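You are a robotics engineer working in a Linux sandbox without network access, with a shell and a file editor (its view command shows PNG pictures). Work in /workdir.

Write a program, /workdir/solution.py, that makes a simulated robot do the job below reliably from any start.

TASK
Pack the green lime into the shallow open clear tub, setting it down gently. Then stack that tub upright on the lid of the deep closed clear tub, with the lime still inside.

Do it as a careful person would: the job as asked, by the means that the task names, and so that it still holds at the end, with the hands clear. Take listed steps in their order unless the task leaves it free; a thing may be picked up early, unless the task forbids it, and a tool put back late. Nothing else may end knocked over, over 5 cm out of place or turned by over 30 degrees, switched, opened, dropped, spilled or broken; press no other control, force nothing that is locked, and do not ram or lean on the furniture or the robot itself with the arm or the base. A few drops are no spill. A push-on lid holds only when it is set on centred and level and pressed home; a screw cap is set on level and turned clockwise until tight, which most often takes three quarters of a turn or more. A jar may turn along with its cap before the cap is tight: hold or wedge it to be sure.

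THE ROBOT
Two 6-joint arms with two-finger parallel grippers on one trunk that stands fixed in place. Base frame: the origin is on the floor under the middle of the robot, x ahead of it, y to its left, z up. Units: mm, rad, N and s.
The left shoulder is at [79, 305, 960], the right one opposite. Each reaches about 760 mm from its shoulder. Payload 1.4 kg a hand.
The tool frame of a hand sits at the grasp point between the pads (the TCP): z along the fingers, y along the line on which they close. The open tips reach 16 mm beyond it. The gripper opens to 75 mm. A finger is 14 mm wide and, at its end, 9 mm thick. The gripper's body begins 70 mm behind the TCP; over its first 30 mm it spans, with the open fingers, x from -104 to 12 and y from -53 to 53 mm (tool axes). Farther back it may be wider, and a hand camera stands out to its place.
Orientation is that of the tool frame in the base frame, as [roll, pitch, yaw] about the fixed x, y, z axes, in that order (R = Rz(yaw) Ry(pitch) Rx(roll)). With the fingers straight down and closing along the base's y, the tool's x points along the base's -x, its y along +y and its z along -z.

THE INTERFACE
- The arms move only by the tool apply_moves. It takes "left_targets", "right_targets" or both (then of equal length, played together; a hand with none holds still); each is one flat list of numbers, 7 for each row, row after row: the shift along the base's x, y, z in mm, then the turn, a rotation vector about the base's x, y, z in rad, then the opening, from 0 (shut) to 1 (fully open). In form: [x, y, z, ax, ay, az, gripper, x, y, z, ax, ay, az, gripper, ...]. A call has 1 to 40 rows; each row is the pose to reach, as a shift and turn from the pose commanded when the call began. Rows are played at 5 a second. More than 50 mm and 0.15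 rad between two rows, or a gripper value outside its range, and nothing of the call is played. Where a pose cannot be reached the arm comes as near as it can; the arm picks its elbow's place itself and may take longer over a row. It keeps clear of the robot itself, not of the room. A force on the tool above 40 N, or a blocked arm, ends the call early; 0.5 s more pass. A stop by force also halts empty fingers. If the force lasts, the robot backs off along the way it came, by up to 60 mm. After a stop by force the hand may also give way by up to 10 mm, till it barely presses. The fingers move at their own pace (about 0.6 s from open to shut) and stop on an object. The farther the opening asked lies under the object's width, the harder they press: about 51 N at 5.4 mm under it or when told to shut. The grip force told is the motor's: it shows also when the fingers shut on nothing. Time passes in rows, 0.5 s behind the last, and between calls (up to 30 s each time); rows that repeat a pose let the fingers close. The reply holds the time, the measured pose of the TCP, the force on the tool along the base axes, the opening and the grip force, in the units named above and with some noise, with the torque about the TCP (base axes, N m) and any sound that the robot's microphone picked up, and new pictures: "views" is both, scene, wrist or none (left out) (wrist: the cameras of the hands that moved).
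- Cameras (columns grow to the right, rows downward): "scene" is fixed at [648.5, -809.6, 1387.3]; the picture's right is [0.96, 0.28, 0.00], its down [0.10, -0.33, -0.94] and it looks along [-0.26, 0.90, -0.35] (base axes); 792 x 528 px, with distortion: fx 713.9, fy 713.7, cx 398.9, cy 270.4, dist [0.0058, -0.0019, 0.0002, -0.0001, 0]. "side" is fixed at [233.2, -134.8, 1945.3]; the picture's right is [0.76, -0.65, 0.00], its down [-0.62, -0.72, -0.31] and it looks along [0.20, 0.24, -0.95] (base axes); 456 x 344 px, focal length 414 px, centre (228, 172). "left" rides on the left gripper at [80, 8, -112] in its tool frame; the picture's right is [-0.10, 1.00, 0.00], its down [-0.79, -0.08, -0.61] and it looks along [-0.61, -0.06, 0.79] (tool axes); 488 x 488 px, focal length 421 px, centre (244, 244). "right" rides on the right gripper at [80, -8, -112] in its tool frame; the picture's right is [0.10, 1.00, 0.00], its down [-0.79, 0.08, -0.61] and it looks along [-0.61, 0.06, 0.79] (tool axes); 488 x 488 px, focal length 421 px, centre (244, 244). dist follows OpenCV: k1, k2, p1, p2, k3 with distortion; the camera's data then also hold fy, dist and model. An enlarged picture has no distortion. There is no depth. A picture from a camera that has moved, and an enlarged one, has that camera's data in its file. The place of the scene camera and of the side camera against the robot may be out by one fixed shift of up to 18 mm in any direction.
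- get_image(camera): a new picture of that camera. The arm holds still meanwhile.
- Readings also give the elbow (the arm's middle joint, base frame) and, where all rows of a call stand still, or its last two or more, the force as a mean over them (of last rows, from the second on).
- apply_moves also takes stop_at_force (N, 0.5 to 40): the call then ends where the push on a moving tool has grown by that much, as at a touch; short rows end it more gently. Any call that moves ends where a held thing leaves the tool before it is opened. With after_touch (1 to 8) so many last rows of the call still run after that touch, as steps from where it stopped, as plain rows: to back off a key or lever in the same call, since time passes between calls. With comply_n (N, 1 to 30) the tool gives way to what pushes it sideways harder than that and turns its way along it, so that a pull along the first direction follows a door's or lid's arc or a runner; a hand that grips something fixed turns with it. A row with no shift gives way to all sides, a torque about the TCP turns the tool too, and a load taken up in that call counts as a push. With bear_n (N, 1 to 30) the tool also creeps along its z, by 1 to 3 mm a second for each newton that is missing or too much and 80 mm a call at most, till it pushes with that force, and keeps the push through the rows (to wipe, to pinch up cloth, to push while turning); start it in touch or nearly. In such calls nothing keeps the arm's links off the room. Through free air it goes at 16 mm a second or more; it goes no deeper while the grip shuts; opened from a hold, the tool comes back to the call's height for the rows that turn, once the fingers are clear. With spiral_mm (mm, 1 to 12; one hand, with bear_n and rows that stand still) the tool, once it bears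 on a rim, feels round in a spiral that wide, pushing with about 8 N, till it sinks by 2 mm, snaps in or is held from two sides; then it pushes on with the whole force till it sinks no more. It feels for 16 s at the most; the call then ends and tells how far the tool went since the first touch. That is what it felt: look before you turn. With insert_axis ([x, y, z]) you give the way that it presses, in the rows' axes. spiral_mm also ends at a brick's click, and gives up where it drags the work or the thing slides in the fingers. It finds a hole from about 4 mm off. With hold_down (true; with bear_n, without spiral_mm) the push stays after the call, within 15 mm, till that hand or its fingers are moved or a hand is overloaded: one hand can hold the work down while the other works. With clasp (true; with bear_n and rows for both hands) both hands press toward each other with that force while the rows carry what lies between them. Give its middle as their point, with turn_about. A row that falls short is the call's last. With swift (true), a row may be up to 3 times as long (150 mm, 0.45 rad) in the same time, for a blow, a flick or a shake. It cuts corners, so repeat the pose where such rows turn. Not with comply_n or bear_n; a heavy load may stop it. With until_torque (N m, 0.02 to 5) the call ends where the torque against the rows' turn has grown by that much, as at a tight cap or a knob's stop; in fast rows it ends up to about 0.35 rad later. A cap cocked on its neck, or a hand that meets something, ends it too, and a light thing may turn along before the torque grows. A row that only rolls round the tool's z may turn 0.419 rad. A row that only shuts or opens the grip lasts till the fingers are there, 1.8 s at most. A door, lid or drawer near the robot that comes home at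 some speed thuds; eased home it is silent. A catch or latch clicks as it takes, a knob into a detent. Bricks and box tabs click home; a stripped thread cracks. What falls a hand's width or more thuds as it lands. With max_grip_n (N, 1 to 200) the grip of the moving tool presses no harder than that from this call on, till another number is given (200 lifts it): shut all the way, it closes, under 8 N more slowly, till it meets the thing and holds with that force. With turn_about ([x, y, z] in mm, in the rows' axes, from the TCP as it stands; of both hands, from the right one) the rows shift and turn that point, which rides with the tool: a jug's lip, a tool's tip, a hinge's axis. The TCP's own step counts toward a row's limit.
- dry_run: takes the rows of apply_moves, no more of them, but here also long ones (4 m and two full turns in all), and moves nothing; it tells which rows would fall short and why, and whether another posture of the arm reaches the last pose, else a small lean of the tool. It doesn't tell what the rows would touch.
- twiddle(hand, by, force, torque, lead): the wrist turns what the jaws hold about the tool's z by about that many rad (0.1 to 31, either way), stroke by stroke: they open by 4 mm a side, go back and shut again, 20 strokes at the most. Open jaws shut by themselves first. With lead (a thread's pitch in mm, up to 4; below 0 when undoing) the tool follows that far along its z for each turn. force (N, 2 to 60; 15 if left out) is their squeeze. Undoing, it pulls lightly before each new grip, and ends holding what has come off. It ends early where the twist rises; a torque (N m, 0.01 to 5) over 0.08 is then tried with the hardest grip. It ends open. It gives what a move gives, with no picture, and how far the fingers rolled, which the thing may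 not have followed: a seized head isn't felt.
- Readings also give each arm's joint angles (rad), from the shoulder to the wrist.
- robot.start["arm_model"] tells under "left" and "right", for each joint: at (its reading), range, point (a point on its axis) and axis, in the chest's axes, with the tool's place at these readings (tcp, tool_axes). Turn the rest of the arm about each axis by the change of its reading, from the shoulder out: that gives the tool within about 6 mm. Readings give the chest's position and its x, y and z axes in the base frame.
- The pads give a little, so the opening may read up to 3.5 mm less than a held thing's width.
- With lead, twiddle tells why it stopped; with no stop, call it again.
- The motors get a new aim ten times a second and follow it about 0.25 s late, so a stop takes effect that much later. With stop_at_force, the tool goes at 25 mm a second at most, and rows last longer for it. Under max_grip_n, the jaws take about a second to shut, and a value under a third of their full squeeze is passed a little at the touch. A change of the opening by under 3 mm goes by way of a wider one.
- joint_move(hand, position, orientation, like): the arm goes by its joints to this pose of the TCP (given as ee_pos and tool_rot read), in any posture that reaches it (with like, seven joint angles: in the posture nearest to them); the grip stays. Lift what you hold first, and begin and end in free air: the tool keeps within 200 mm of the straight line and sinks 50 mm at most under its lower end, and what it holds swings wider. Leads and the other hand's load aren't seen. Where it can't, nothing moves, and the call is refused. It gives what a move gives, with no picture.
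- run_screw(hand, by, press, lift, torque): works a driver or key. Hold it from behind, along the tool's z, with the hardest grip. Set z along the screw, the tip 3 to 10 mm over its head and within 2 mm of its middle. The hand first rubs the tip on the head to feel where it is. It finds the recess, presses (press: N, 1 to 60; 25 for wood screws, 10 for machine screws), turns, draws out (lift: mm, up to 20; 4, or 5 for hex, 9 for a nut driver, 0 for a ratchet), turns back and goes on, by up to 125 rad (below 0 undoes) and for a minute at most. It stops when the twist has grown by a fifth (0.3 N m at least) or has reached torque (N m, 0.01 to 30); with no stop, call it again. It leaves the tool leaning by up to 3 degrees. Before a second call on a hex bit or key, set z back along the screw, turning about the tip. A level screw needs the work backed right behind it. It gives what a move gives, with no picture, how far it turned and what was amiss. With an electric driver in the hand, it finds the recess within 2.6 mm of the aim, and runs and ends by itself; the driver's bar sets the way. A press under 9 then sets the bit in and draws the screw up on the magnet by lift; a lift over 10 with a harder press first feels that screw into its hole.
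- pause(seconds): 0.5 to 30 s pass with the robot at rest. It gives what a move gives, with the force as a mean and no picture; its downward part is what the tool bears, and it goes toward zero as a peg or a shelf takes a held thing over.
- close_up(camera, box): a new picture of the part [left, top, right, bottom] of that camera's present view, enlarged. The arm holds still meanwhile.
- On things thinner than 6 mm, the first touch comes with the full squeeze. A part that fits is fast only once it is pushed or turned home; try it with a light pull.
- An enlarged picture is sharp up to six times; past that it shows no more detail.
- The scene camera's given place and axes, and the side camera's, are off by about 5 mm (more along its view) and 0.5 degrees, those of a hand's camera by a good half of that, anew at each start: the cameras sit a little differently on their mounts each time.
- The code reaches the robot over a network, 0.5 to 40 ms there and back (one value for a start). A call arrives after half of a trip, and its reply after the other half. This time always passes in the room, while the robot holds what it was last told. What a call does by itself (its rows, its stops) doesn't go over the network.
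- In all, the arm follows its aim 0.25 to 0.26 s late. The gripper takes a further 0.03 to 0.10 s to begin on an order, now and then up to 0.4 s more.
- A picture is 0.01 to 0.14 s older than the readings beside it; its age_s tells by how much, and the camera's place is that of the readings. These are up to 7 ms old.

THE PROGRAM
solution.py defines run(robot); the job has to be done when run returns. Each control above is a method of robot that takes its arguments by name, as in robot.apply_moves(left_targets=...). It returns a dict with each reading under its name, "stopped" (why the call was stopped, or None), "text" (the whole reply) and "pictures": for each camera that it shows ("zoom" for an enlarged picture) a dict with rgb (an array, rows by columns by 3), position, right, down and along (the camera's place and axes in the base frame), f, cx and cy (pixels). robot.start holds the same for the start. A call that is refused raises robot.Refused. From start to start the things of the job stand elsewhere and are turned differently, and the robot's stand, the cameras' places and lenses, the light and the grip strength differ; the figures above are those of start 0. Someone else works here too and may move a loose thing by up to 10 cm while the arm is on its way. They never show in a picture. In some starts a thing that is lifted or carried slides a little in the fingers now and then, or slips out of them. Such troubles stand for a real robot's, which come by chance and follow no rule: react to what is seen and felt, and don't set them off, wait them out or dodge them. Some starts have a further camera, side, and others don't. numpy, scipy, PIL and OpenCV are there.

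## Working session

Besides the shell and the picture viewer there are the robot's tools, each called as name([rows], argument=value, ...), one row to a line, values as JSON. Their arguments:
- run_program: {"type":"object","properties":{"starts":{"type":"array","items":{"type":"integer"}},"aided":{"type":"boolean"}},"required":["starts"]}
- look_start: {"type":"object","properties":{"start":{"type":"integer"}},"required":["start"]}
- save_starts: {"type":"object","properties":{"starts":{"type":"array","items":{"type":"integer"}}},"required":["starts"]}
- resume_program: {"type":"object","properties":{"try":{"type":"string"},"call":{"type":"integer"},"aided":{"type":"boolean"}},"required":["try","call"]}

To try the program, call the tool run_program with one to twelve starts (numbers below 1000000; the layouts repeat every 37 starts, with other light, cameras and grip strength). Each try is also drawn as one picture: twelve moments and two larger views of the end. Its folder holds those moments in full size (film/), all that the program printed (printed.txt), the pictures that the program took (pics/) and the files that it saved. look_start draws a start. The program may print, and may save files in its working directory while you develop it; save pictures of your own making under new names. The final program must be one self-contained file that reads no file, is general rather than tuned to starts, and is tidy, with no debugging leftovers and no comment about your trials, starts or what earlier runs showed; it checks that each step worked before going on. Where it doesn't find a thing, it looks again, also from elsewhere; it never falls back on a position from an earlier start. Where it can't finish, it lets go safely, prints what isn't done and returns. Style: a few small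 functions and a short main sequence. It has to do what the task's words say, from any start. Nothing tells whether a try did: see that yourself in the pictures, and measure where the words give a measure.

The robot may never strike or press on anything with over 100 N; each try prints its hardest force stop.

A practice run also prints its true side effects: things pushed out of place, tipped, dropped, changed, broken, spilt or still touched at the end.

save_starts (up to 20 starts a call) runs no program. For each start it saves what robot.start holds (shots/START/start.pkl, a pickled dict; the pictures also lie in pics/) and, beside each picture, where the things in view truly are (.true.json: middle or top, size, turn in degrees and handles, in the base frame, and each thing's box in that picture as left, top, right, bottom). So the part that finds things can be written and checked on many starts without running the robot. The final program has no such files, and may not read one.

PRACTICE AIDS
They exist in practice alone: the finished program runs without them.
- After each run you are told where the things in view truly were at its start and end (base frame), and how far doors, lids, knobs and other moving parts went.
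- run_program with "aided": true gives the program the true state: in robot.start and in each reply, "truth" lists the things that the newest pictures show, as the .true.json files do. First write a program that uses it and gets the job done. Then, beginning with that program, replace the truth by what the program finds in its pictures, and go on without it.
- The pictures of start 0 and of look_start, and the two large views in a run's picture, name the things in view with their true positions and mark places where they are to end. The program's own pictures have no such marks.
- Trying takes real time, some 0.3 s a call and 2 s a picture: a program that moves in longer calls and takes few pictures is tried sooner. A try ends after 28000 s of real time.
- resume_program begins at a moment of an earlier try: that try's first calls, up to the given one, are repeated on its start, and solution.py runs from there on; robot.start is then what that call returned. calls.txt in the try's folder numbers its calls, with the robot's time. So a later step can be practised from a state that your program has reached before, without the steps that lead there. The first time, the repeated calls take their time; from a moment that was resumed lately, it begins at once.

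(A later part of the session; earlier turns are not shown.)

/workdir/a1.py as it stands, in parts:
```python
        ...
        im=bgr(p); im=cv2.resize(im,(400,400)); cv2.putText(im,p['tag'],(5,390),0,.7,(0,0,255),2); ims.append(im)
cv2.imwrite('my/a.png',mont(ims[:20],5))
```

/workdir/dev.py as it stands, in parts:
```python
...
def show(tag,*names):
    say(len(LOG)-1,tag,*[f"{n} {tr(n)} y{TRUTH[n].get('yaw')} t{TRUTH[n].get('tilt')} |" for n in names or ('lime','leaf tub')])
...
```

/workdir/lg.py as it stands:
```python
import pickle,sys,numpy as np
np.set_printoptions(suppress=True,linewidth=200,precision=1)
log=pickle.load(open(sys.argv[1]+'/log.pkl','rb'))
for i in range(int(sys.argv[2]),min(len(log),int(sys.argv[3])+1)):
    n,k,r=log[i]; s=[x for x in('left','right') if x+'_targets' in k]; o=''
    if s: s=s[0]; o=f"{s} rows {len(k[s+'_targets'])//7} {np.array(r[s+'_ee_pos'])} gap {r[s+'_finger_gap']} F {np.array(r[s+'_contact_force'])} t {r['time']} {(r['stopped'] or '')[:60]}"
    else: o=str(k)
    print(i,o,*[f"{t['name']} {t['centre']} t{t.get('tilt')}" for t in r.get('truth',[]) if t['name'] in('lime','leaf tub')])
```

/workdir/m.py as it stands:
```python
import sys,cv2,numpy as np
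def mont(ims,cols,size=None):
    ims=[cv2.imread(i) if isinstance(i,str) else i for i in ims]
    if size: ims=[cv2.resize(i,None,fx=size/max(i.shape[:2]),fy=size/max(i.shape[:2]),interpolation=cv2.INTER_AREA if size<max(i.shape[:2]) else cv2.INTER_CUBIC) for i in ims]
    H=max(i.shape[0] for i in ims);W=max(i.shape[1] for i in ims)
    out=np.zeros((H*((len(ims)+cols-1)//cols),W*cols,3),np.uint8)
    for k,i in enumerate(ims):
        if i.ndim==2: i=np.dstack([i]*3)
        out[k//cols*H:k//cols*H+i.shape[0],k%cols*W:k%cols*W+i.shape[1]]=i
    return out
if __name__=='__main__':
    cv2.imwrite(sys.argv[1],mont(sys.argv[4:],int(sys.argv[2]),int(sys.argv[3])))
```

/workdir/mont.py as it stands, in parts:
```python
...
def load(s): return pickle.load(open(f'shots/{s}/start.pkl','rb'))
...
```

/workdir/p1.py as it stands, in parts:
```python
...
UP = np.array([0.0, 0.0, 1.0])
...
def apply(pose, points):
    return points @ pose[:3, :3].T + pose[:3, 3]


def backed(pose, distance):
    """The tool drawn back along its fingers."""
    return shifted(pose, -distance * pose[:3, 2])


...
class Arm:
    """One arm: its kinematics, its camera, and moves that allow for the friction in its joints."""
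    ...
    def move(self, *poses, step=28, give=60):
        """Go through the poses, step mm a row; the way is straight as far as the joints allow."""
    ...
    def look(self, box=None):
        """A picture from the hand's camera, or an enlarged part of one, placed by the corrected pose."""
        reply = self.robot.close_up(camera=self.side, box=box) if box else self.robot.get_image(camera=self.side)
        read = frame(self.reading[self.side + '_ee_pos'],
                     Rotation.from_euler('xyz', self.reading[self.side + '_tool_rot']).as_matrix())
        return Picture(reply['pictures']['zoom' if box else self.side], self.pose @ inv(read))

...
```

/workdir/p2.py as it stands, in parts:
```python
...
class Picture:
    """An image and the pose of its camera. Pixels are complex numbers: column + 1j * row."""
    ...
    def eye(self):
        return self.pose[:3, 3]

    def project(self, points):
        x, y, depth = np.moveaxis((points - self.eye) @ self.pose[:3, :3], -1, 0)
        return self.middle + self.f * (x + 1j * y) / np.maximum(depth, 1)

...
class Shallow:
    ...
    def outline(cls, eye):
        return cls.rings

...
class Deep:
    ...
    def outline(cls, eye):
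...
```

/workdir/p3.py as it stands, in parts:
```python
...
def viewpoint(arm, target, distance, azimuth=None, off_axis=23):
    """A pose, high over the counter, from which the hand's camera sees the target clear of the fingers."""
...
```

run_program(starts=[0,12,1,2,3,9], aided=true)

```text
start 0: the program ran to its end; ended at 181 s after 69 calls; force stops 0; side effects: none; picture: runs/019_start0/film.png
truly, at the start (base frame, mm): lime middle [526.0, -174.0, 923.0], turned -54.0 degrees; leaf tub middle [557.0, -4.0, 932.0], turned 80.0 degrees; tub lid middle [490.0, 280.0, 1006.0], turned -90.0 degrees; clear tub middle [490.0, 280.0, 950.0], turned -90.0 degrees; chicory leaf middle [453.0, 620.0, 907.0], turned -88.0 degrees; baking drawer middle [527.0, 572.0, 731.0], slid to 0.0 (shut 0.0, open 380.0); chicory leaf middle [533.0, 620.0, 906.0], turned -88.0 degrees; sponge middle [665.0, -470.0, 916.0]; hard cheese middle [666.0, -202.0, 918.0], turned -75.0 degrees; chicory leaf middle [493.0, 761.0, 906.0], turned -88.0 degrees; cloth drawer middle [527.0, 38.0, 731.0], slid to 0.0 (shut 0.0, open 380.0); tin drawer middle [527.0, 572.0, 559.0], slid to 0.0 (shut 0.0, open 380.0)
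truly, at the end (base frame, mm): lime middle [494.0, 280.0, 1042.0], turned -27.0 degrees; leaf tub middle [491.0, 276.0, 1047.0], turned 90.0 degrees; tub lid middle [490.0, 280.0, 1006.0], turned -90.0 degrees; clear tub middle [490.0, 280.0, 950.0], turned -90.0 degrees; chicory leaf middle [453.0, 620.0, 907.0], turned -88.0 degrees; chicory leaf middle [533.0, 620.0, 906.0], turned -88.0 degrees; hard cheese middle [666.0, -202.0, 918.0], turned -75.0 degrees; sponge middle [665.0, -470.0, 916.0]
truly, parts that move: baking drawer slides from 0 (shut) to 380 (open) mm: 0 at the start, 0 to 0 on the way, 0 at the end; cloth drawer slides from 0 (shut) to 380 (open) mm: 0 at the start, 0 to 0 on the way, 0 at the end; tin drawer slides from 0 (shut) to 380 (open) mm: 0 at the start, 0 to 0 on the way, 0 at the end; dial turns from 0 (shut) to 355 (open) degrees: 0 at the start, 0 to 0 on the way, 0 at the end
The lime is in the shallow tub, and that stands on the lid.

start 12: the program ran to its end; ended at 175 s after 69 calls; force stops 0; side effects: none; picture: runs/019_start12/film.png
truly, at the start (base frame, mm): lime middle [636.0, -279.0, 923.0], turned -15.0 degrees; leaf tub middle [545.0, 2.0, 932.0], turned -135.0 degrees; tub lid middle [590.0, 280.0, 1006.0], turned -90.0 degrees; clear tub middle [590.0, 280.0, 950.0], turned -90.0 degrees; chicory leaf middle [553.0, 620.0, 907.0], turned -88.0 degrees; cloth drawer middle [627.0, 38.0, 731.0], slid to 0.0 (shut 0.0, open 380.0); baking drawer middle [627.0, 572.0, 731.0], slid to 0.0 (shut 0.0, open 380.0)
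truly, at the end (base frame, mm): lime middle [590.0, 278.0, 1042.0], turned -24.0 degrees; leaf tub middle [588.0, 277.0, 1047.0], turned -180.0 degrees; tub lid middle [590.0, 280.0, 1006.0], turned -90.0 degrees; clear tub middle [590.0, 280.0, 950.0], turned -90.0 degrees; chicory leaf middle [553.0, 620.0, 907.0], turned -88.0 degrees
truly, parts that move: cloth drawer slides from 0 (shut) to 380 (open) mm: 0 at the start, 0 to 0 on the way, 0 at the end; baking drawer slides from 0 (shut) to 380 (open) mm: 0 at the start, 0 to 0 on the way, 0 at the end; dial turns from 0 (shut) to 355 (open) degrees: 0 at the start, 0 to 0 on the way, 0 at the end
The lime is in the shallow tub, and that stands on the lid.

start 1: the program ran to its end; ended at 319 s after 112 calls; force stops 0; side effects: none; picture: runs/019_start1/film.png
truly, at the start (base frame, mm): lime middle [593.0, -360.0, 923.0], turned -12.0 degrees; leaf tub middle [517.0, -55.0, 932.0], turned -157.0 degrees; tub lid middle [540.0, 280.0, 1006.0], turned -90.0 degrees; clear tub middle [540.0, 280.0, 950.0], turned -90.0 degrees; cloth drawer middle [577.0, 38.0, 731.0], slid to 0.0 (shut 0.0, open 380.0); baking drawer middle [577.0, 572.0, 731.0], slid to 0.0 (shut 0.0, open 380.0); hard cheese middle [716.0, -202.0, 918.0], turned -75.0 degrees; sponge middle [715.0, -470.0, 916.0]
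truly, at the end (base frame, mm): lime middle [545.0, 281.0, 1042.0], turned 0.0 degrees; leaf tub middle [540.0, 279.0, 1047.0], turned 179.0 degrees; tub lid middle [540.0, 280.0, 1006.0], turned -90.0 degrees; clear tub middle [540.0, 280.0, 950.0], turned -90.0 degrees
truly, parts that move: cloth drawer slides from 0 (shut) to 380 (open) mm: 0 at the start, 0 to 0 on the way, 0 at the end; baking drawer slides from 0 (shut) to 380 (open) mm: 0 at the start, 0 to 0 on the way, 0 at the end; dial turns from 0 (shut) to 355 (open) degrees: 0 at the start, 0 to 0 on the way, 0 at the end
The lime is in the shallow tub, and that stands on the lid.

start 2: the program ran to its end; ended at 181 s after 71 calls; force stops 0; side effects: none; picture: runs/019_start2/film.png
truly, at the start (base frame, mm): lime middle [654.0, -348.0, 923.0], turned -159.0 degrees; leaf tub middle [561.0, -111.0, 932.0], turned -104.0 degrees; tub lid middle [590.0, 280.0, 1006.0], turned -90.0 degrees; clear tub middle [590.0, 280.0, 950.0], turned -90.0 degrees; chicory leaf middle [553.0, 620.0, 907.0], turned -88.0 degrees; cloth drawer middle [627.0, 38.0, 731.0], slid to 0.0 (shut 0.0, open 380.0); baking drawer middle [627.0, 572.0, 731.0], slid to 0.0 (shut 0.0, open 380.0)
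truly, at the end (base frame, mm): lime middle [580.0, 279.0, 1042.0], turned -115.0 degrees; leaf tub middle [593.0, 277.0, 1048.0], turned -90.0 degrees; tub lid middle [590.0, 280.0, 1006.0], turned -90.0 degrees; clear tub middle [590.0, 280.0, 950.0], turned -90.0 degrees; chicory leaf middle [553.0, 620.0, 907.0], turned -88.0 degrees
truly, parts that move: cloth drawer slides from 0 (shut) to 380 (open) mm: 0 at the start, 0 to 0 on the way, 0 at the end; baking drawer slides from 0 (shut) to 380 (open) mm: 0 at the start, 0 to 0 on the way, 0 at the end; dial turns from 0 (shut) to 355 (open) degrees: 0 at the start, 0 to 0 on the way, 0 at the end
The lime is in the shallow tub, and that stands on the lid.

start 3: the program ran to its end; ended at 178 s after 69 calls; force stops 0; side effects: none; picture: runs/019_start3/film.png
truly, at the start (base frame, mm): lime middle [580.0, -266.0, 923.0], turned 150.0 degrees; leaf tub middle [540.0, -37.0, 932.0], turned 118.0 degrees; tub lid middle [540.0, 330.0, 1006.0], turned -90.0 degrees; clear tub middle [540.0, 330.0, 950.0], turned -90.0 degrees; cloth drawer middle [577.0, 88.0, 731.0], slid to 0.0 (shut 0.0, open 380.0); sponge middle [715.0, -420.0, 916.0]; chicory leaf middle [503.0, 670.0, 907.0], turned -88.0 degrees; hard cheese middle [716.0, -152.0, 918.0], turned -75.0 degrees
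truly, at the end (base frame, mm): lime middle [543.0, 322.0, 1042.0], turned 157.0 degrees; leaf tub middle [537.0, 328.0, 1047.0], turned 89.0 degrees; tub lid middle [540.0, 330.0, 1006.0], turned -90.0 degrees; clear tub middle [540.0, 330.0, 950.0], turned -90.0 degrees
truly, parts that move: cloth drawer slides from 0 (shut) to 380 (open) mm: 0 at the start, 0 to 0 on the way, 0 at the end; dial turns from 0 (shut) to 355 (open) degrees: 0 at the start, 0 to 0 on the way, 0 at the end
The lime is in the shallow tub, and that stands on the lid.

start 9: the program ran to its end; ended at 847 s after 320 calls; force stops 0; side effects: leaf tub tipped; leaf tub on the floor; lime on the floor; leaf tub was dropped, not set down; picture: runs/019_start9/film.png
truly, at the start (base frame, mm): lime middle [669.0, -288.0, 923.0], turned -126.0 degrees; leaf tub middle [522.0, 22.0, 932.0], turned -174.0 degrees; tub lid middle [590.0, 230.0, 1006.0], turned -90.0 degrees; clear tub middle [590.0, 230.0, 950.0], turned -90.0 degrees; chicory leaf middle [553.0, 570.0, 907.0], turned -88.0 degrees; baking drawer middle [627.0, 522.0, 731.0], slid to 0.0 (shut 0.0, open 380.0); chicory leaf middle [633.0, 570.0, 906.0], turned -88.0 degrees
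truly, at the end (base frame, mm): lime middle [163.0, -306.0, 22.0], turned 24.0 degrees; leaf tub middle [255.0, -281.0, 56.0], turned -89.0 degrees; tub lid middle [590.0, 230.0, 1006.0], turned -90.0 degrees; clear tub middle [590.0, 230.0, 950.0], turned -90.0 degrees
truly, parts that move: baking drawer slides from 0 (shut) to 380 (open) mm: 0 at the start, 0 to 0 on the way, 0 at the end; dial turns from 0 (shut) to 355 (open) degrees: 0 at the start, 0 to 0 on the way, 0 at the end; cloth drawer slides from 0 (shut) to 380 (open) mm: 0 at the start, 0 to 0 on the way, -0 at the end
Not done.
```

```bash
cd /workdir; for s in 0 12 1 2 3; do echo == $s; grep -vE "sp130|sp30 true \[[0-9. ,]*950" runs/019_start$s/out.txt | grep -E "TROUBLE|seat|held|put|#|NONE|round" | cut -c1-200; done; echo; head -60 runs/019_start9/out.txt | cut -c1-180
```

```text
== 0
round [489.3 284.4 900. ] [551.9  11.  900. ] 0.0038813750038447143 None
   put lag 1.4
round [488.3 281.9 900. ] [552.6   9.  900. ] 0.00030869791613159564 [ 3.2 -2.9 27. ]
   held off 4.0 ang 0.6
   held off 5.0 ang 2.8
   seat along 4.9 across 2.6 gap 35.1 ang 1.0 lime [ 2.6 -3.7 27. ] seen True
   seat along 1.6 across -0.1 gap 7.7 ang 0.8 lime [ 2.2 -3.4 27. ] seen True
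   seat along 0.7 across -1.1 gap -0.4 ang 1.3 lime [ 2.6 -3.5 27. ] seen True
round [488.3 277.2 900. ] [ 494.3  276.6 1015.6] 4.022223652838636 [ 4.3 -2.9 27. ]
== 12
round [584.1 287.4 900. ] [550.9  -4.3 900. ] 0.0007072833204780308 None
   put lag -2.2
round [582.3 290.9 900. ] [548.3  -1.2 900. ] 4.0695548718314766e-05 [ 1.6  0.3 27. ]
   held off 10.1 ang 1.4
   held off 1.4 ang 0.4
   seat along -0.7 across 7.4 gap 36.3 ang 8.1 lime [ 2.  -0.1 27. ] seen True
   seat along 1.9 across 0.7 gap 6.1 ang 2.5 lime [ 2.  -0.5 27. ] seen True
   seat along -0.3 across -0.2 gap -2.8 ang 1.2 lime [ 2.  -0.8 27. ] seen True
round [584.3 288.8 900. ] [ 577.   273.5 1015.4] 1.2788702856087495 [ 0.5  0.7 27. ]
== 1
round [538.3 281.  900. ] [512.8 -42.5 900. ] 0.0033797713302342156 None
   put lag -2.6
round [538.6 279.8 900. ] [510.  -38.2 900. ] 7.963470424126384e-06 [ 4.5  1.5 27. ]
   held off 3.8 ang 0.8
   held off 3.8 ang 0.2
   seat along -3.1 across -3.7 gap 40.4 ang 2.9 lime [ 4.8 -0.1 27. ] seen True
   seat along 4.1 across 0.5 gap 5.3 ang 2.6 lime [ 4.8 -0.1 27. ] seen False
   seat along 0.6 across -1.5 gap -2.8 ang 1.0 lime [ 4.5 -0.7 27. ] seen True
round [507.4 290.7 900. ] [ 495.2  265.  1010.4] 15.435862692322052 [-3.6 -1.7 27. ]
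  75 shal 0.19 NONE sp30 
   # 77  ['left hand out of reach, approached as far as the arm can: row 11 (row 11: the arm would meet the other arm; short by 7.0 mm and 0.0 rad)']
TROUBLE 77 the shallow tub is not where it should be
round [554.2 293.8 900. ] [517.1 301.2 968.6] 10.639553406654452 [-3.9 -1.6 27. ]
TROUBLE 86 no hand can take the shallow tub from where it is
round [530.3 295.3 900. ] [ 528.3  292.8 1006.3] 9.476211306696683 [-13.8  -0.7  27. ]
TROUBLE 94 no hand can take the shallow tub from where it is
round [543.3 297.8 900. ] [522.8 280.  992.3] 10.658389391692777 [ 4.2  1.8 27. ]
TROUBLE 102 no hand can take the shallow tub from where it is
round [554.2 303.9 900. ] [537.3 314.  998.5] 5.879310363069135 [ 3.9  1.7 27. ]
== 2
round [594.  283.7 900. ] [ 562.  -113.2  900. ] 0.00011650804269959657 None
   put lag 0.1
round [594.  287.7 900. ] [ 561.9 -111.9  900. ] 2.091309789151873e-06 [ 0.4 13.8 27. ]
   held off 5.3 ang 2.8
   held off 10.0 ang 0.6
   seat along 0.6 across 8.6 gap 63.1 ang 6.1 lime [-2.5 14.6 27. ] seen True
   seat along -1.9 across 0.4 gap 7.4 ang 1.0 lime [ 1.9 12.8 27. ] seen True
   seat along -0.8 across 1.0 gap -4.1 ang 1.4 lime [-0.5 13.9 27. ] seen True
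round [597.4 281.1 900. ] [ 596.8  272.4 1020.4] 2.997173219232402 [ -0.1 -14.8  27. ]
== 3
round [540.8 330.9 900. ] [549.7 -34.6 900. ] 0.0005000985965305448 None
   put lag -0.7
round [539.9 330.6 900. ] [549.5 -37.5 900. ] 4.00455336570039e-06 [-5.4 -3.6 27. ]
   held off 2.5 ang 0.1
   held off 1.0 ang 0.3
   seat along -8.4 across -0.1 gap 41.4 ang 3.2 lime [-10.2  -4.   27. ] seen True
   seat along 1.3 across -0.6 gap 7.0 ang 0.6 lime [-6.9 -4.1 27. ] seen True
   seat along 0.4 across 1.0 gap -5.2 ang 1.8 lime [-7.9 -4.4 27. ] seen True
round [539.5 329.7 900. ] [ 535.1  335.1 1018.7] 1.3772594118585373 [-5.5 -3.  27. ]

  4 deep 0.49  sp130 true [590.0, 230.0, 950.0] y-90.0 t0 err [ -2.8   0.9 -13.6] slant 2.7
  6 deep 0.49  sp30 true [590.0, 230.0, 950.0] y-90.0 t0 err [-4.7 -2.6  2.6] slant 1.2
  9 shal 0.77  sp130 true [522.0, 22.0, 932.0] y-174.0 t0 err [ 6.1 -5.1 -2.8] slant 0.5
round [587.8 225.5 900. ] [529.7  16.5 900. ] 7.143182815269534e-06 None
TROUBLE 13 the right hand cannot get at the lime
  17 deep 0.51  sp130 true [590.0, 230.0, 950.0] y-90.0 t0 err [-1.7 -7.5  0.5] slant 0.5
  19 deep 0.49  sp30 true [590.0, 230.0, 950.0] y-90.0 t0 err [-3.2 -3.1 -0. ] slant 0.5
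  22 shal 0.78  sp130 true [522.0, 22.0, 932.0] y-174.0 t0 err [ 8.  -5.8  0.8] slant 0.1
round [588.  226.2 900. ] [529.7  16.  900. ] 0.0 None
TROUBLE 26 the right hand cannot get at the lime
  30 deep 0.53  sp130 true [590.0, 230.0, 950.0] y-90.0 t0 err [-2.5 -6.  -0.3] slant 0.3
  32 deep 0.49  sp30 true [590.0, 230.0, 950.0] y-90.0 t0 err [-2.6 -3.1  0.9] slant 0.4
  35 shal 0.78  sp130 true [522.0, 22.0, 932.0] y-174.0 t0 err [ 7.4 -6.  -0. ] slant 0.1
round [588.1 226.  900. ] [529.7  16.  900. ] 0.0 None
  46 shal 0.62  sp130 true [522.0, 22.0, 932.0] y-174.0 t0 err [ 3.5 -2.3 -1.6] slant 1.3
  48 shal 0.36  sp15 true [522.0, 22.0, 932.0] y-174.0 t0 err [3.5 3.3 0.7] slant 0.3
   put lag 1.6
  56 deep 0.51  sp130 true [590.0, 230.0, 950.0] y-90.0 t0 err [-3.  -2.6 -1.1] slant 0.6
  58 deep 0.51  sp30 true [590.0, 230.0, 950.0] y-90.0 t0 err [ 0.4 -1.3  0.9] slant 0.7
  61 shal 0.13 NONE sp130 
  63 shal 0.13 NONE sp130 
  65 shal 0.19 NONE sp130 
  68 shal 0.20 NONE sp130 
  71 shal 0.16 NONE sp130 
  74 shal 0.20 NONE sp130 
  77 shal 0.21 NONE sp130 
  79 shal 0.22 NONE sp130 
  82 shal 0.17 NONE sp130 
  85 shal 0.16 NONE sp130 
  88 shal 0.15 NONE sp130 
  90 shal 0.18 NONE sp130 
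TROUBLE 90 the shallow tub was not found
  94 deep 0.53  sp130 true [590.0, 230.0, 950.0] y-90.0 t0 err [-2.8 -5.9 -1.1] slant 0.3
  96 deep 0.50  sp30 true [590.0, 230.0, 950.0] y-90.0 t0 err [-1.9 -1.9  0.5] slant 0.6
  99 shal 0.13 NONE sp130 
  101 shal 0.14 NONE sp130 
  103 shal 0.19 NONE sp130 
  106 shal 0.18 NONE sp130 
  109 shal 0.17 NONE sp130 
  112 shal 0.21 NONE sp130 
  115 shal 0.20 NONE sp130 
  117 shal 0.21 NONE sp130 
  120 shal 0.17 NONE sp130 
  123 shal 0.16 NONE sp130 
  126 shal 0.14 NONE sp130 
  128 shal 0.19 NONE sp130 
TROUBLE 128 the shallow tub was not found
  132 deep 0.53  sp130 true [590.0, 230.0, 950.0] y-90.0 t0 err [-1.1 -7.4  0.3] slant 0.8
  134 deep 0.48  sp30 true [590.0, 230.0, 950.0] y-90.0 t0 err [-2.8 -2.1  0.7] slant 0.6
  137 shal 0.14 NONE sp130 
  139 shal 0.14 NONE sp130 
  141 shal 0.24 NONE sp130 
  144 shal 0.18 NONE sp130 
  147 shal 0.16 NONE sp130 
  150 shal 0.19 NONE sp130 
  153 shal 0.19 NONE sp130 
  155 shal 0.18 NONE sp130 
  158 shal 0.17 NONE sp130 
  161 shal 0.16 NONE sp130 
  164 shal 0.17 NONE sp130 
```

View /workdir/runs/019_start9/film.png

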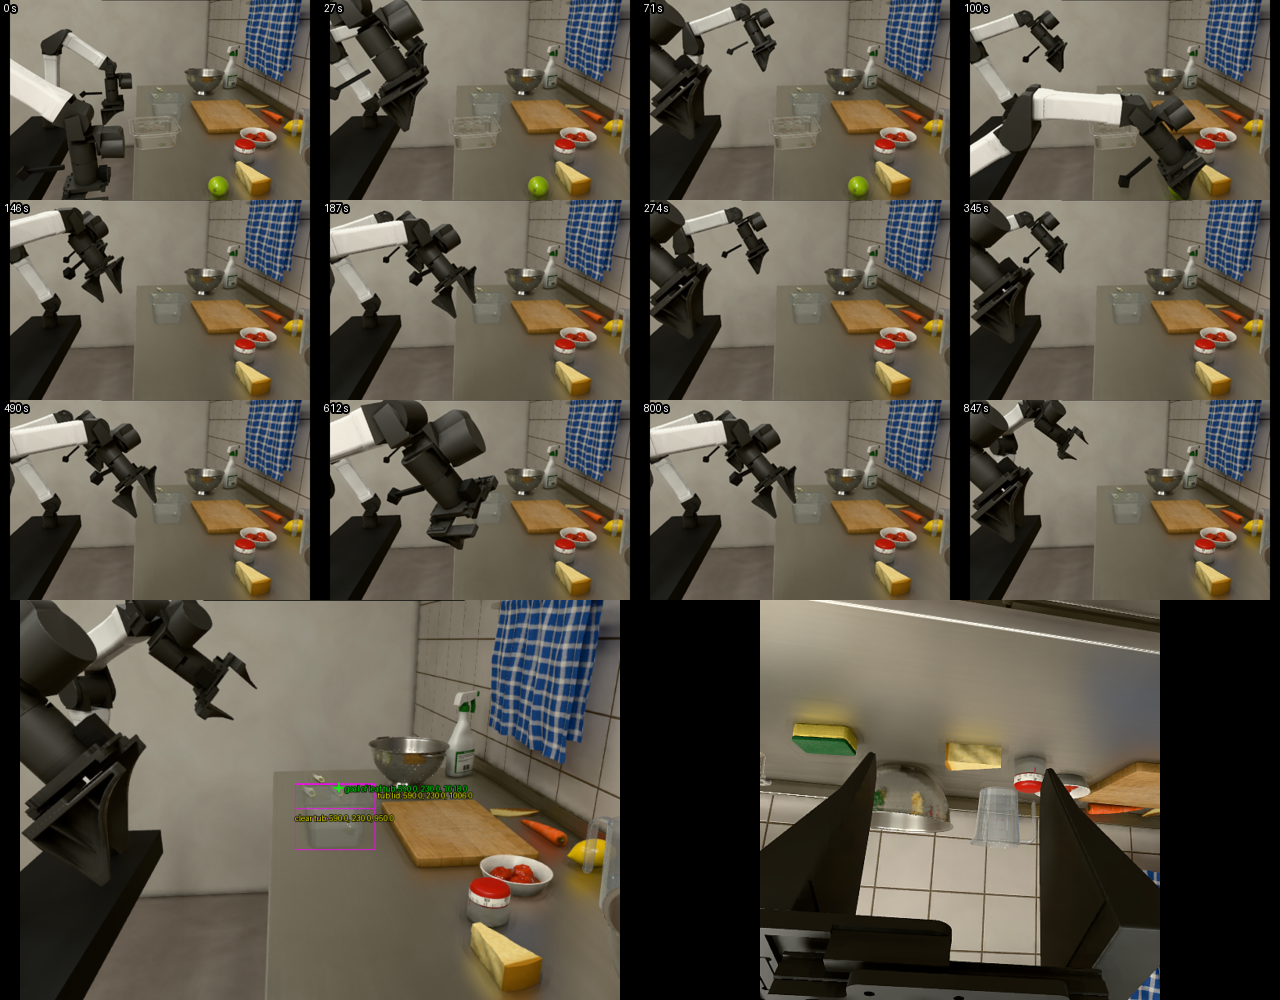

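```bash
cd /workdir; python lg.py runs/019_start9 44 56 | cut -c1-200; python lg.py runs/019_start1 56 80 | cut -c1-190; grep -A12 "seat along 0.6" runs/019_start1/out.txt | cut -c1-150;  python - <<'E'
import pickle,cv2,numpy as np
from m import mont
log=pickle.load(open('runs/019_start1/log.pkl','rb')); F=pickle.load(open('runs/019_start1/fits.pkl','rb'))
from tp import *
ims=[]
for c,pose,name,g,sp,ay,r,sc in F:
    if 57<c<90 and len(ims)<8:
        d=list(log[c][2]['pictures'].values())[0]; p=Picture(d,np.eye(4)); p.pose=pose; im=np.ascontiguousarray(d['rgb'][:,:,::-1])
        sh=Deep if name[0]=='d' else Shallow
        if r is not None:
            for u in p.project(apply(r,sh.outline(apply(inv(r),p.eye))[0])): cv2.circle(im,(int(u.real),int(u.imag)),1,(0,0,255),-1)
        cv2.putText(im,f'{c} {sc:.2f}',(5,470),0,.7,(0,0,255),2); ims.append(im)
cv2.imwrite('my/a.png',mont(ims,4))
E
```

```text
44 right rows 8 [ 672.2 -291.1 1023.9] gap 50.7 F [ 0.5  0.7 -2.5] t 102.7  lime [668.0, -291.0, 1032.0] t10 leaf tub [522.0, 22.0, 932.0] t0
45 right rows 20 [ 436.5  -45.  1091.7] gap 50.5 F [-4.6 -3.  -3.9] t 107.3  lime [434.0, -42.0, 1099.0] t6 leaf tub [522.0, 22.0, 932.0] t0
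46 {'camera': 'right'} lime [434.0, -42.0, 1099.0] t6 leaf tub [522.0, 22.0, 932.0] t0
47 right rows 8 [ 519.9   15.6 1008.9] gap 50.5 F [0.7 1.6 0.3] t 112.1  lime [518.0, 17.0, 1015.0] t4 leaf tub [522.0, 22.0, 932.0] t0
48 {'camera': 'right'} lime [518.0, 17.0, 1015.0] t4 leaf tub [522.0, 22.0, 932.0] t0
49 right rows 8 [524.8  21.6 944.2] gap 50.5 F [-6.2 -4.2 -2.9] t 115.8  lime [524.0, 21.0, 950.0] t8 leaf tub [522.0, 22.0, 932.0] t0
50 right rows 10 [525.2  28.  922.8] gap 50.5 F [-6.6 -3.6 -1.2] t 118.3  lime [525.0, 27.0, 929.0] t9 leaf tub [522.0, 22.0, 932.0] t0
51 right rows 8 [526.7  29.5 922.7] gap 74.0 F [2.  1.6 4.7] t 120.4  lime [513.0, 23.0, 927.0] t30 leaf tub [523.0, 24.0, 932.0] t0
52 right rows 14 [ 468.4  -15.3 1018.6] gap 74.0 F [ 2.6  2.4 -1. ] t 123.8  lime [455.0, -18.0, 1022.0] t29 leaf tub [465.0, -17.0, 1027.0] t1
53 left rows 3 [ 303.3  332.4 1111.4] gap 74.7 F [-0.1 -0.9  1.3] t 124.9  lime [455.0, -18.0, 1022.0] t29 leaf tub [465.0, -16.0, 1027.0] t1
54 right rows 16 [ 300.9 -327.4 1131.2] gap 74.9 F [ 0.7 -0.4 -1.4] t 128.7  lime [163.0, -306.0, 22.0] t120 leaf tub [255.0, -281.0, 56.0] t162
55 left rows 8 [ 401.2  239.8 1126.8] gap 74.7 F [-3.8  1.8 -3.3] t 130.9  lime [163.0, -306.0, 22.0] t120 leaf tub [255.0, -281.0, 56.0] t162
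56 {'camera': 'left'} lime [163.0, -306.0, 22.0] t120 leaf tub [255.0, -281.0, 56.0] t162
56 {'camera': 'right', 'box': [27, 0, 367, 340]} lime [543.0, 281.0, 1042.0] t1 leaf tub [539.0, 279.0, 1047.0] t1
57 left rows 8 [ 564.2  341.4 1058. ] gap 41.8 F [ 0.9  0.  -1.9] t 136.7  lime [545.0, 281.0, 1042.0] t2 leaf tub [540.0, 279.0, 1047.0] t2
58 left rows 14 [ 466.5  368.1 1140.8] gap 41.8 F [-0.5 -0.3 -2.3] t 140.0  lime [545.0, 281.0, 1042.0] t2 leaf tub [540.0, 279.0, 1047.0] t2
59 left rows 11 [ 300.2  330.4 1117.5] gap 74.9 F [0.7 0.7 2.7] t 142.8  lime [545.0, 281.0, 1042.0] t2 leaf tub [540.0, 279.0, 1047.0] t2
60 right rows 40 [ 301.5 -329.8 1150.8] gap 75.0 F [-0.7  0.  -3.1] t 151.4  lime [545.0, 281.0, 1042.0] t2 leaf tub [540.0, 279.0, 1047.0] t2
61 right rows 1 [ 296.8 -330.  1155.7] gap 75.0 F [ 0.5 -0.2 -3. ] t 152.1  lime [545.0, 281.0, 1042.0] t2 leaf tub [540.0, 279.0, 1047.0] t2
62 left rows 14 [ 349.8  307.1 1121.8] gap 74.9 F [-2.8 -2.1 -4. ] t 155.5  lime [545.0, 281.0, 1042.0] t2 leaf tub [540.0, 279.0, 1047.0] t2
63 {'camera': 'left'} lime [545.0, 281.0, 1042.0] t2 leaf tub [540.0, 279.0, 1047.0] t2
64 left rows 10 [ 364.4  296.6 1082.9] gap 74.9 F [2.9 0.8 2.7] t 160.4  lime [545.0, 281.0, 1042.0] t2 leaf tub [540.0, 279.0, 1047.0] t2
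65 {'camera': 'left'} lime [545.0, 281.0, 1042.0] t2 leaf tub [540.0, 279.0, 1047.0] t2
66 left rows 10 [ 368.7  305.5 1194.3] gap 74.9 F [-0.8 -1.6 -3.3] t 163.9  lime [545.0, 281.0, 1042.0] t2 leaf tub [540.0, 279.0, 1047.0] t2
67 {'camera': 'left'} lime [545.0, 281.0, 1042.0] t2 leaf tub [540.0, 279.0, 1047.0] t2
68 left rows 14 [ 297.5  331.1 1090.3] gap 74.9 F [ 0.5 -0.6  1.1] t 174.3  lime [545.0, 281.0, 1042.0] t2 leaf tub [540.0, 279.0, 1047.0] t2
69 right rows 40 [ 378.7    9.4 1260.1] gap 75.0 F [-3.9 -3.5 -8.5] t 183.3  lime [545.0, 281.0, 1042.0] t2 leaf tub [540.0, 279.0, 1047.0] t2
70 right rows 7 [ 386.3   52.6 1277.1] gap 75.0 F [-2.9 -3.1 -5.8] t 185.2  lime [545.0, 281.0, 1042.0] t2 leaf tub [540.0, 279.0, 1047.0] t2
71 {'camera': 'right'} lime [545.0, 281.0, 1042.0] t2 leaf tub [540.0, 279.0, 1047.0] t2
72 left rows 8 [ 367.   274.3 1163. ] gap 74.9 F [-3.2  1.4 -4.6] t 188.2  lime [545.0, 281.0, 1042.0] t2 leaf tub [540.0, 279.0, 1047.0] t2
73 {'camera': 'left'} lime [545.0, 281.0, 1042.0] t2 leaf tub [540.0, 279.0, 1047.0] t2
74 left rows 12 [ 501.7  214.9 1060.4] gap 45.1 F [-0.5 -0.8  1.1] t 192.4  lime [545.0, 281.0, 1042.0] t2 leaf tub [540.0, 279.0, 1047.0] t2
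75 {'camera': 'right', 'box': [89, 0, 385, 296]} lime [545.0, 281.0, 1042.0] t2 leaf tub [540.0, 279.0, 1047.0] t2
76 left rows 8 [ 501.7  215.  1060.1] gap 45.1 F [-1.4 -0.4  1.6] t 195.7  lime [545.0, 281.0, 1042.0] t2 leaf tub [540.0, 279.0, 1047.0] t2
77 left rows 14 [ 440.8  185.3 1147.2] gap 45.1 F [-4.6  3.6 -6.7] t 198.4  lime [545.0, 281.0, 1042.0] t2 leaf tub [540.0, 279.0, 1047.0] t2
78 left rows 10 [ 297.5  330.7 1090.1] gap 74.8 F [ 2.1 -0.4  1.8] t 201.0  lime [545.0, 281.0, 1042.0] t2 leaf tub [540.0, 279.0, 1047.0] t2
79 right rows 40 [ 310.5 -288.2 1166.5] gap 75.0 F [-1.7  0.5 -3.7] t 209.6  lime [545.0, 281.0, 1042.0] t2 leaf tub [540.0, 279.0, 1047.0] t2
80 right rows 7 [ 298.5 -330.1 1153.9] gap 75.0 F [-0.5 -0.7 -2. ] t 211.5  lime [545.0, 281.0, 1042.0] t2 leaf tub [540.0, 279.0, 1047.0] t2
   seat along 0.6 across -1.5 gap -2.8 ang 1.0 lime [ 4.5 -0.7 27. ] seen True
  63 deep 0.40  sp130 true [540.0, 280.0, 950.0] y-90.0 t0 err [4.  0.5 2.2] slant 9.2
  65 deep 0.33  sp30 true [540.0, 280.0, 950.0] y-90.0 t0 err [-10.9  22.9  15.7] slant 9.2
  67 shal 0.51  sp130 true [540.0, 279.0, 1047.0] y179.0 t2 err [-36.2 -12.5  -5.3] slant 15.4
round [507.4 290.7 900. ] [ 495.2  265.  1010.4] 15.435862692322052 [-3.6 -1.7 27. ]
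   plan left [ 28.6 -68.4  40.9] [487.4  10.7 900. ] (0, 0)
  71 shal 0.49  sp40 true [540.0, 279.0, 1047.0] y179.0 t2 err [6.2 5.2 3.4] slant 2.3
  73 shal 0.55  sp40 true [540.0, 279.0, 1047.0] y179.0 t2 err [-29.2  19.2  -5.8] slant 14.5
  75 shal 0.19 NONE sp30 
   # 77  ['left hand out of reach, approached as far as the arm can: row 11 (row 11: the arm would meet the other arm; short by 7.0 mm and 0.0 rad)']
TROUBLE 77 the shallow tub is not where it should be
  82 deep 0.39  sp130 true [540.0, 280.0, 950.0] y-90.0 t0 err [-34.9  22.2 -14.5] slant 11.7
  84 deep 0.40  sp30 true [540.0, 280.0, 950.0] y-90.0 t0 err [-0.9 13.5  0.5] slant 5.8
```

View /workdir/my/a.png

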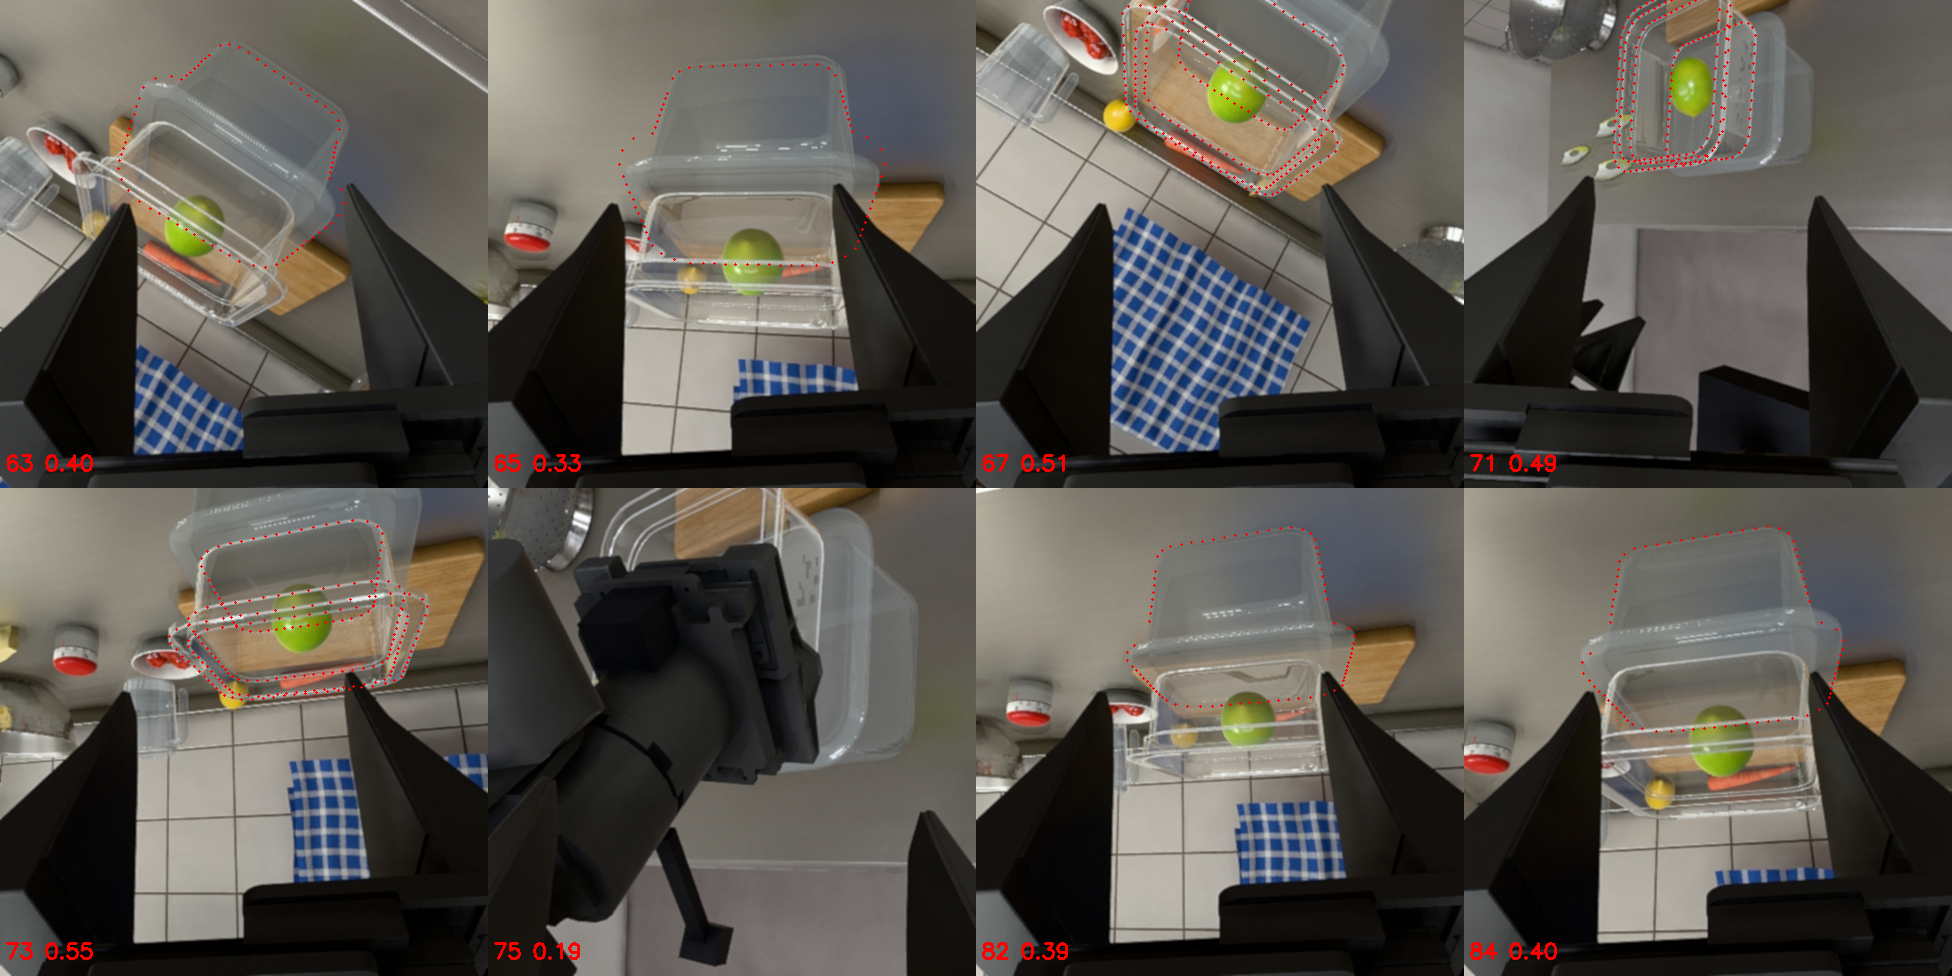

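```bash
cd /workdir; cat > e8.py <<'E'
def main(robot):
    r=Arm(robot,'right'); r.opening=1
    def pics():
        p=robot.get_image(camera='scene')['pictures']['scene']; P=Picture(p,np.eye(4)); u=P.project(r.pose[:3,3]+20*UP)
        robot.close_up(camera='scene',box=[int(u.real-110),int(min(u.imag-80,380)),int(u.real+110),int(min(u.imag-80,380)+146)]); robot.get_image(camera='right'); robot.get_image(camera='left'); show('x')
    l=Arm(robot,'left'); l.move(viewpoint(l,r.pose[:3,3]+30*UP,400,-60))
    pics(); r.move(backed(r.pose,30),step=10); pics()
E
cat p1.py p2.py p3.py dev.py e8.py > solution.py
```

```text
(no output)
```

resume_program(try="runs/019_start9", call=51, aided=true)

```text
start 9: the program ran to its end; ended at 134 s after 10 calls; force stops 0; side effects: leaf tub is still touched; picture: runs/020_start9/film.png
truly, at the start (base frame, mm): lime middle [669.0, -288.0, 923.0], turned -126.0 degrees; leaf tub middle [522.0, 22.0, 932.0], turned -174.0 degrees; tub lid middle [590.0, 230.0, 1006.0], turned -90.0 degrees; clear tub middle [590.0, 230.0, 950.0], turned -90.0 degrees; chicory leaf middle [553.0, 570.0, 907.0], turned -88.0 degrees; baking drawer middle [627.0, 522.0, 731.0], slid to 0.0 (shut 0.0, open 380.0); chicory leaf middle [633.0, 570.0, 906.0], turned -88.0 degrees
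truly, at the end (base frame, mm): lime middle [499.0, 13.0, 928.0], turned -98.0 degrees; leaf tub middle [509.0, 15.0, 933.0], turned -173.0 degrees; tub lid middle [590.0, 230.0, 1006.0], turned -90.0 degrees; cloth drawer middle [627.0, -12.0, 731.0], slid to 0.0 (shut 0.0, open 380.0); clear tub middle [590.0, 230.0, 950.0], turned -90.0 degrees; kitchen timer middle [800.0, -130.0, 917.0], turned -90.0 degrees; dial middle [800.0, -130.0, 948.0], turned to 0.0 degrees (shut 0.0, open 355.0); stewed tomato middle [873.0, -7.0, 915.0], turned -63.0 degrees; hard cheese middle [766.0, -252.0, 918.0], turned -75.0 degrees; tomato dish middle [895.0, -20.0, 916.0], turned -90.0 degrees; stewed tomato middle [896.0, -45.0, 916.0], turned 0.0 degrees; stewed tomato middle [917.0, -7.0, 917.0], turned 148.0 degrees; wooden board middle [860.0, 240.0, 911.0], turned -90.0 degrees
truly, parts that move: baking drawer slides from 0 (shut) to 380 (open) mm: 0 at the start, 0 to 0 on the way, 0 at the end; dial turns from 0 (shut) to 355 (open) degrees: 0 at the start, 0 to 0 on the way, 0 at the end; cloth drawer slides from 0 (shut) to 380 (open) mm: 0 at the start, 0 to 0 on the way, 0 at the end
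```

```bash
cd /workdir; python - <<'E'
import pickle,cv2,numpy as np
from m import mont
log=pickle.load(open('runs/020_start9/log.pkl','rb'))
ims=[np.ascontiguousarray(list(r['pictures'].values())[0]['rgb'][:,:,::-1]) for n,k,r in log[1:] if r.get('pictures') and not (n=='get_image' and k['camera']=='scene')]
cv2.imwrite('my/a.png',mont(ims,3,640))
E
```

```text
(no output)
```

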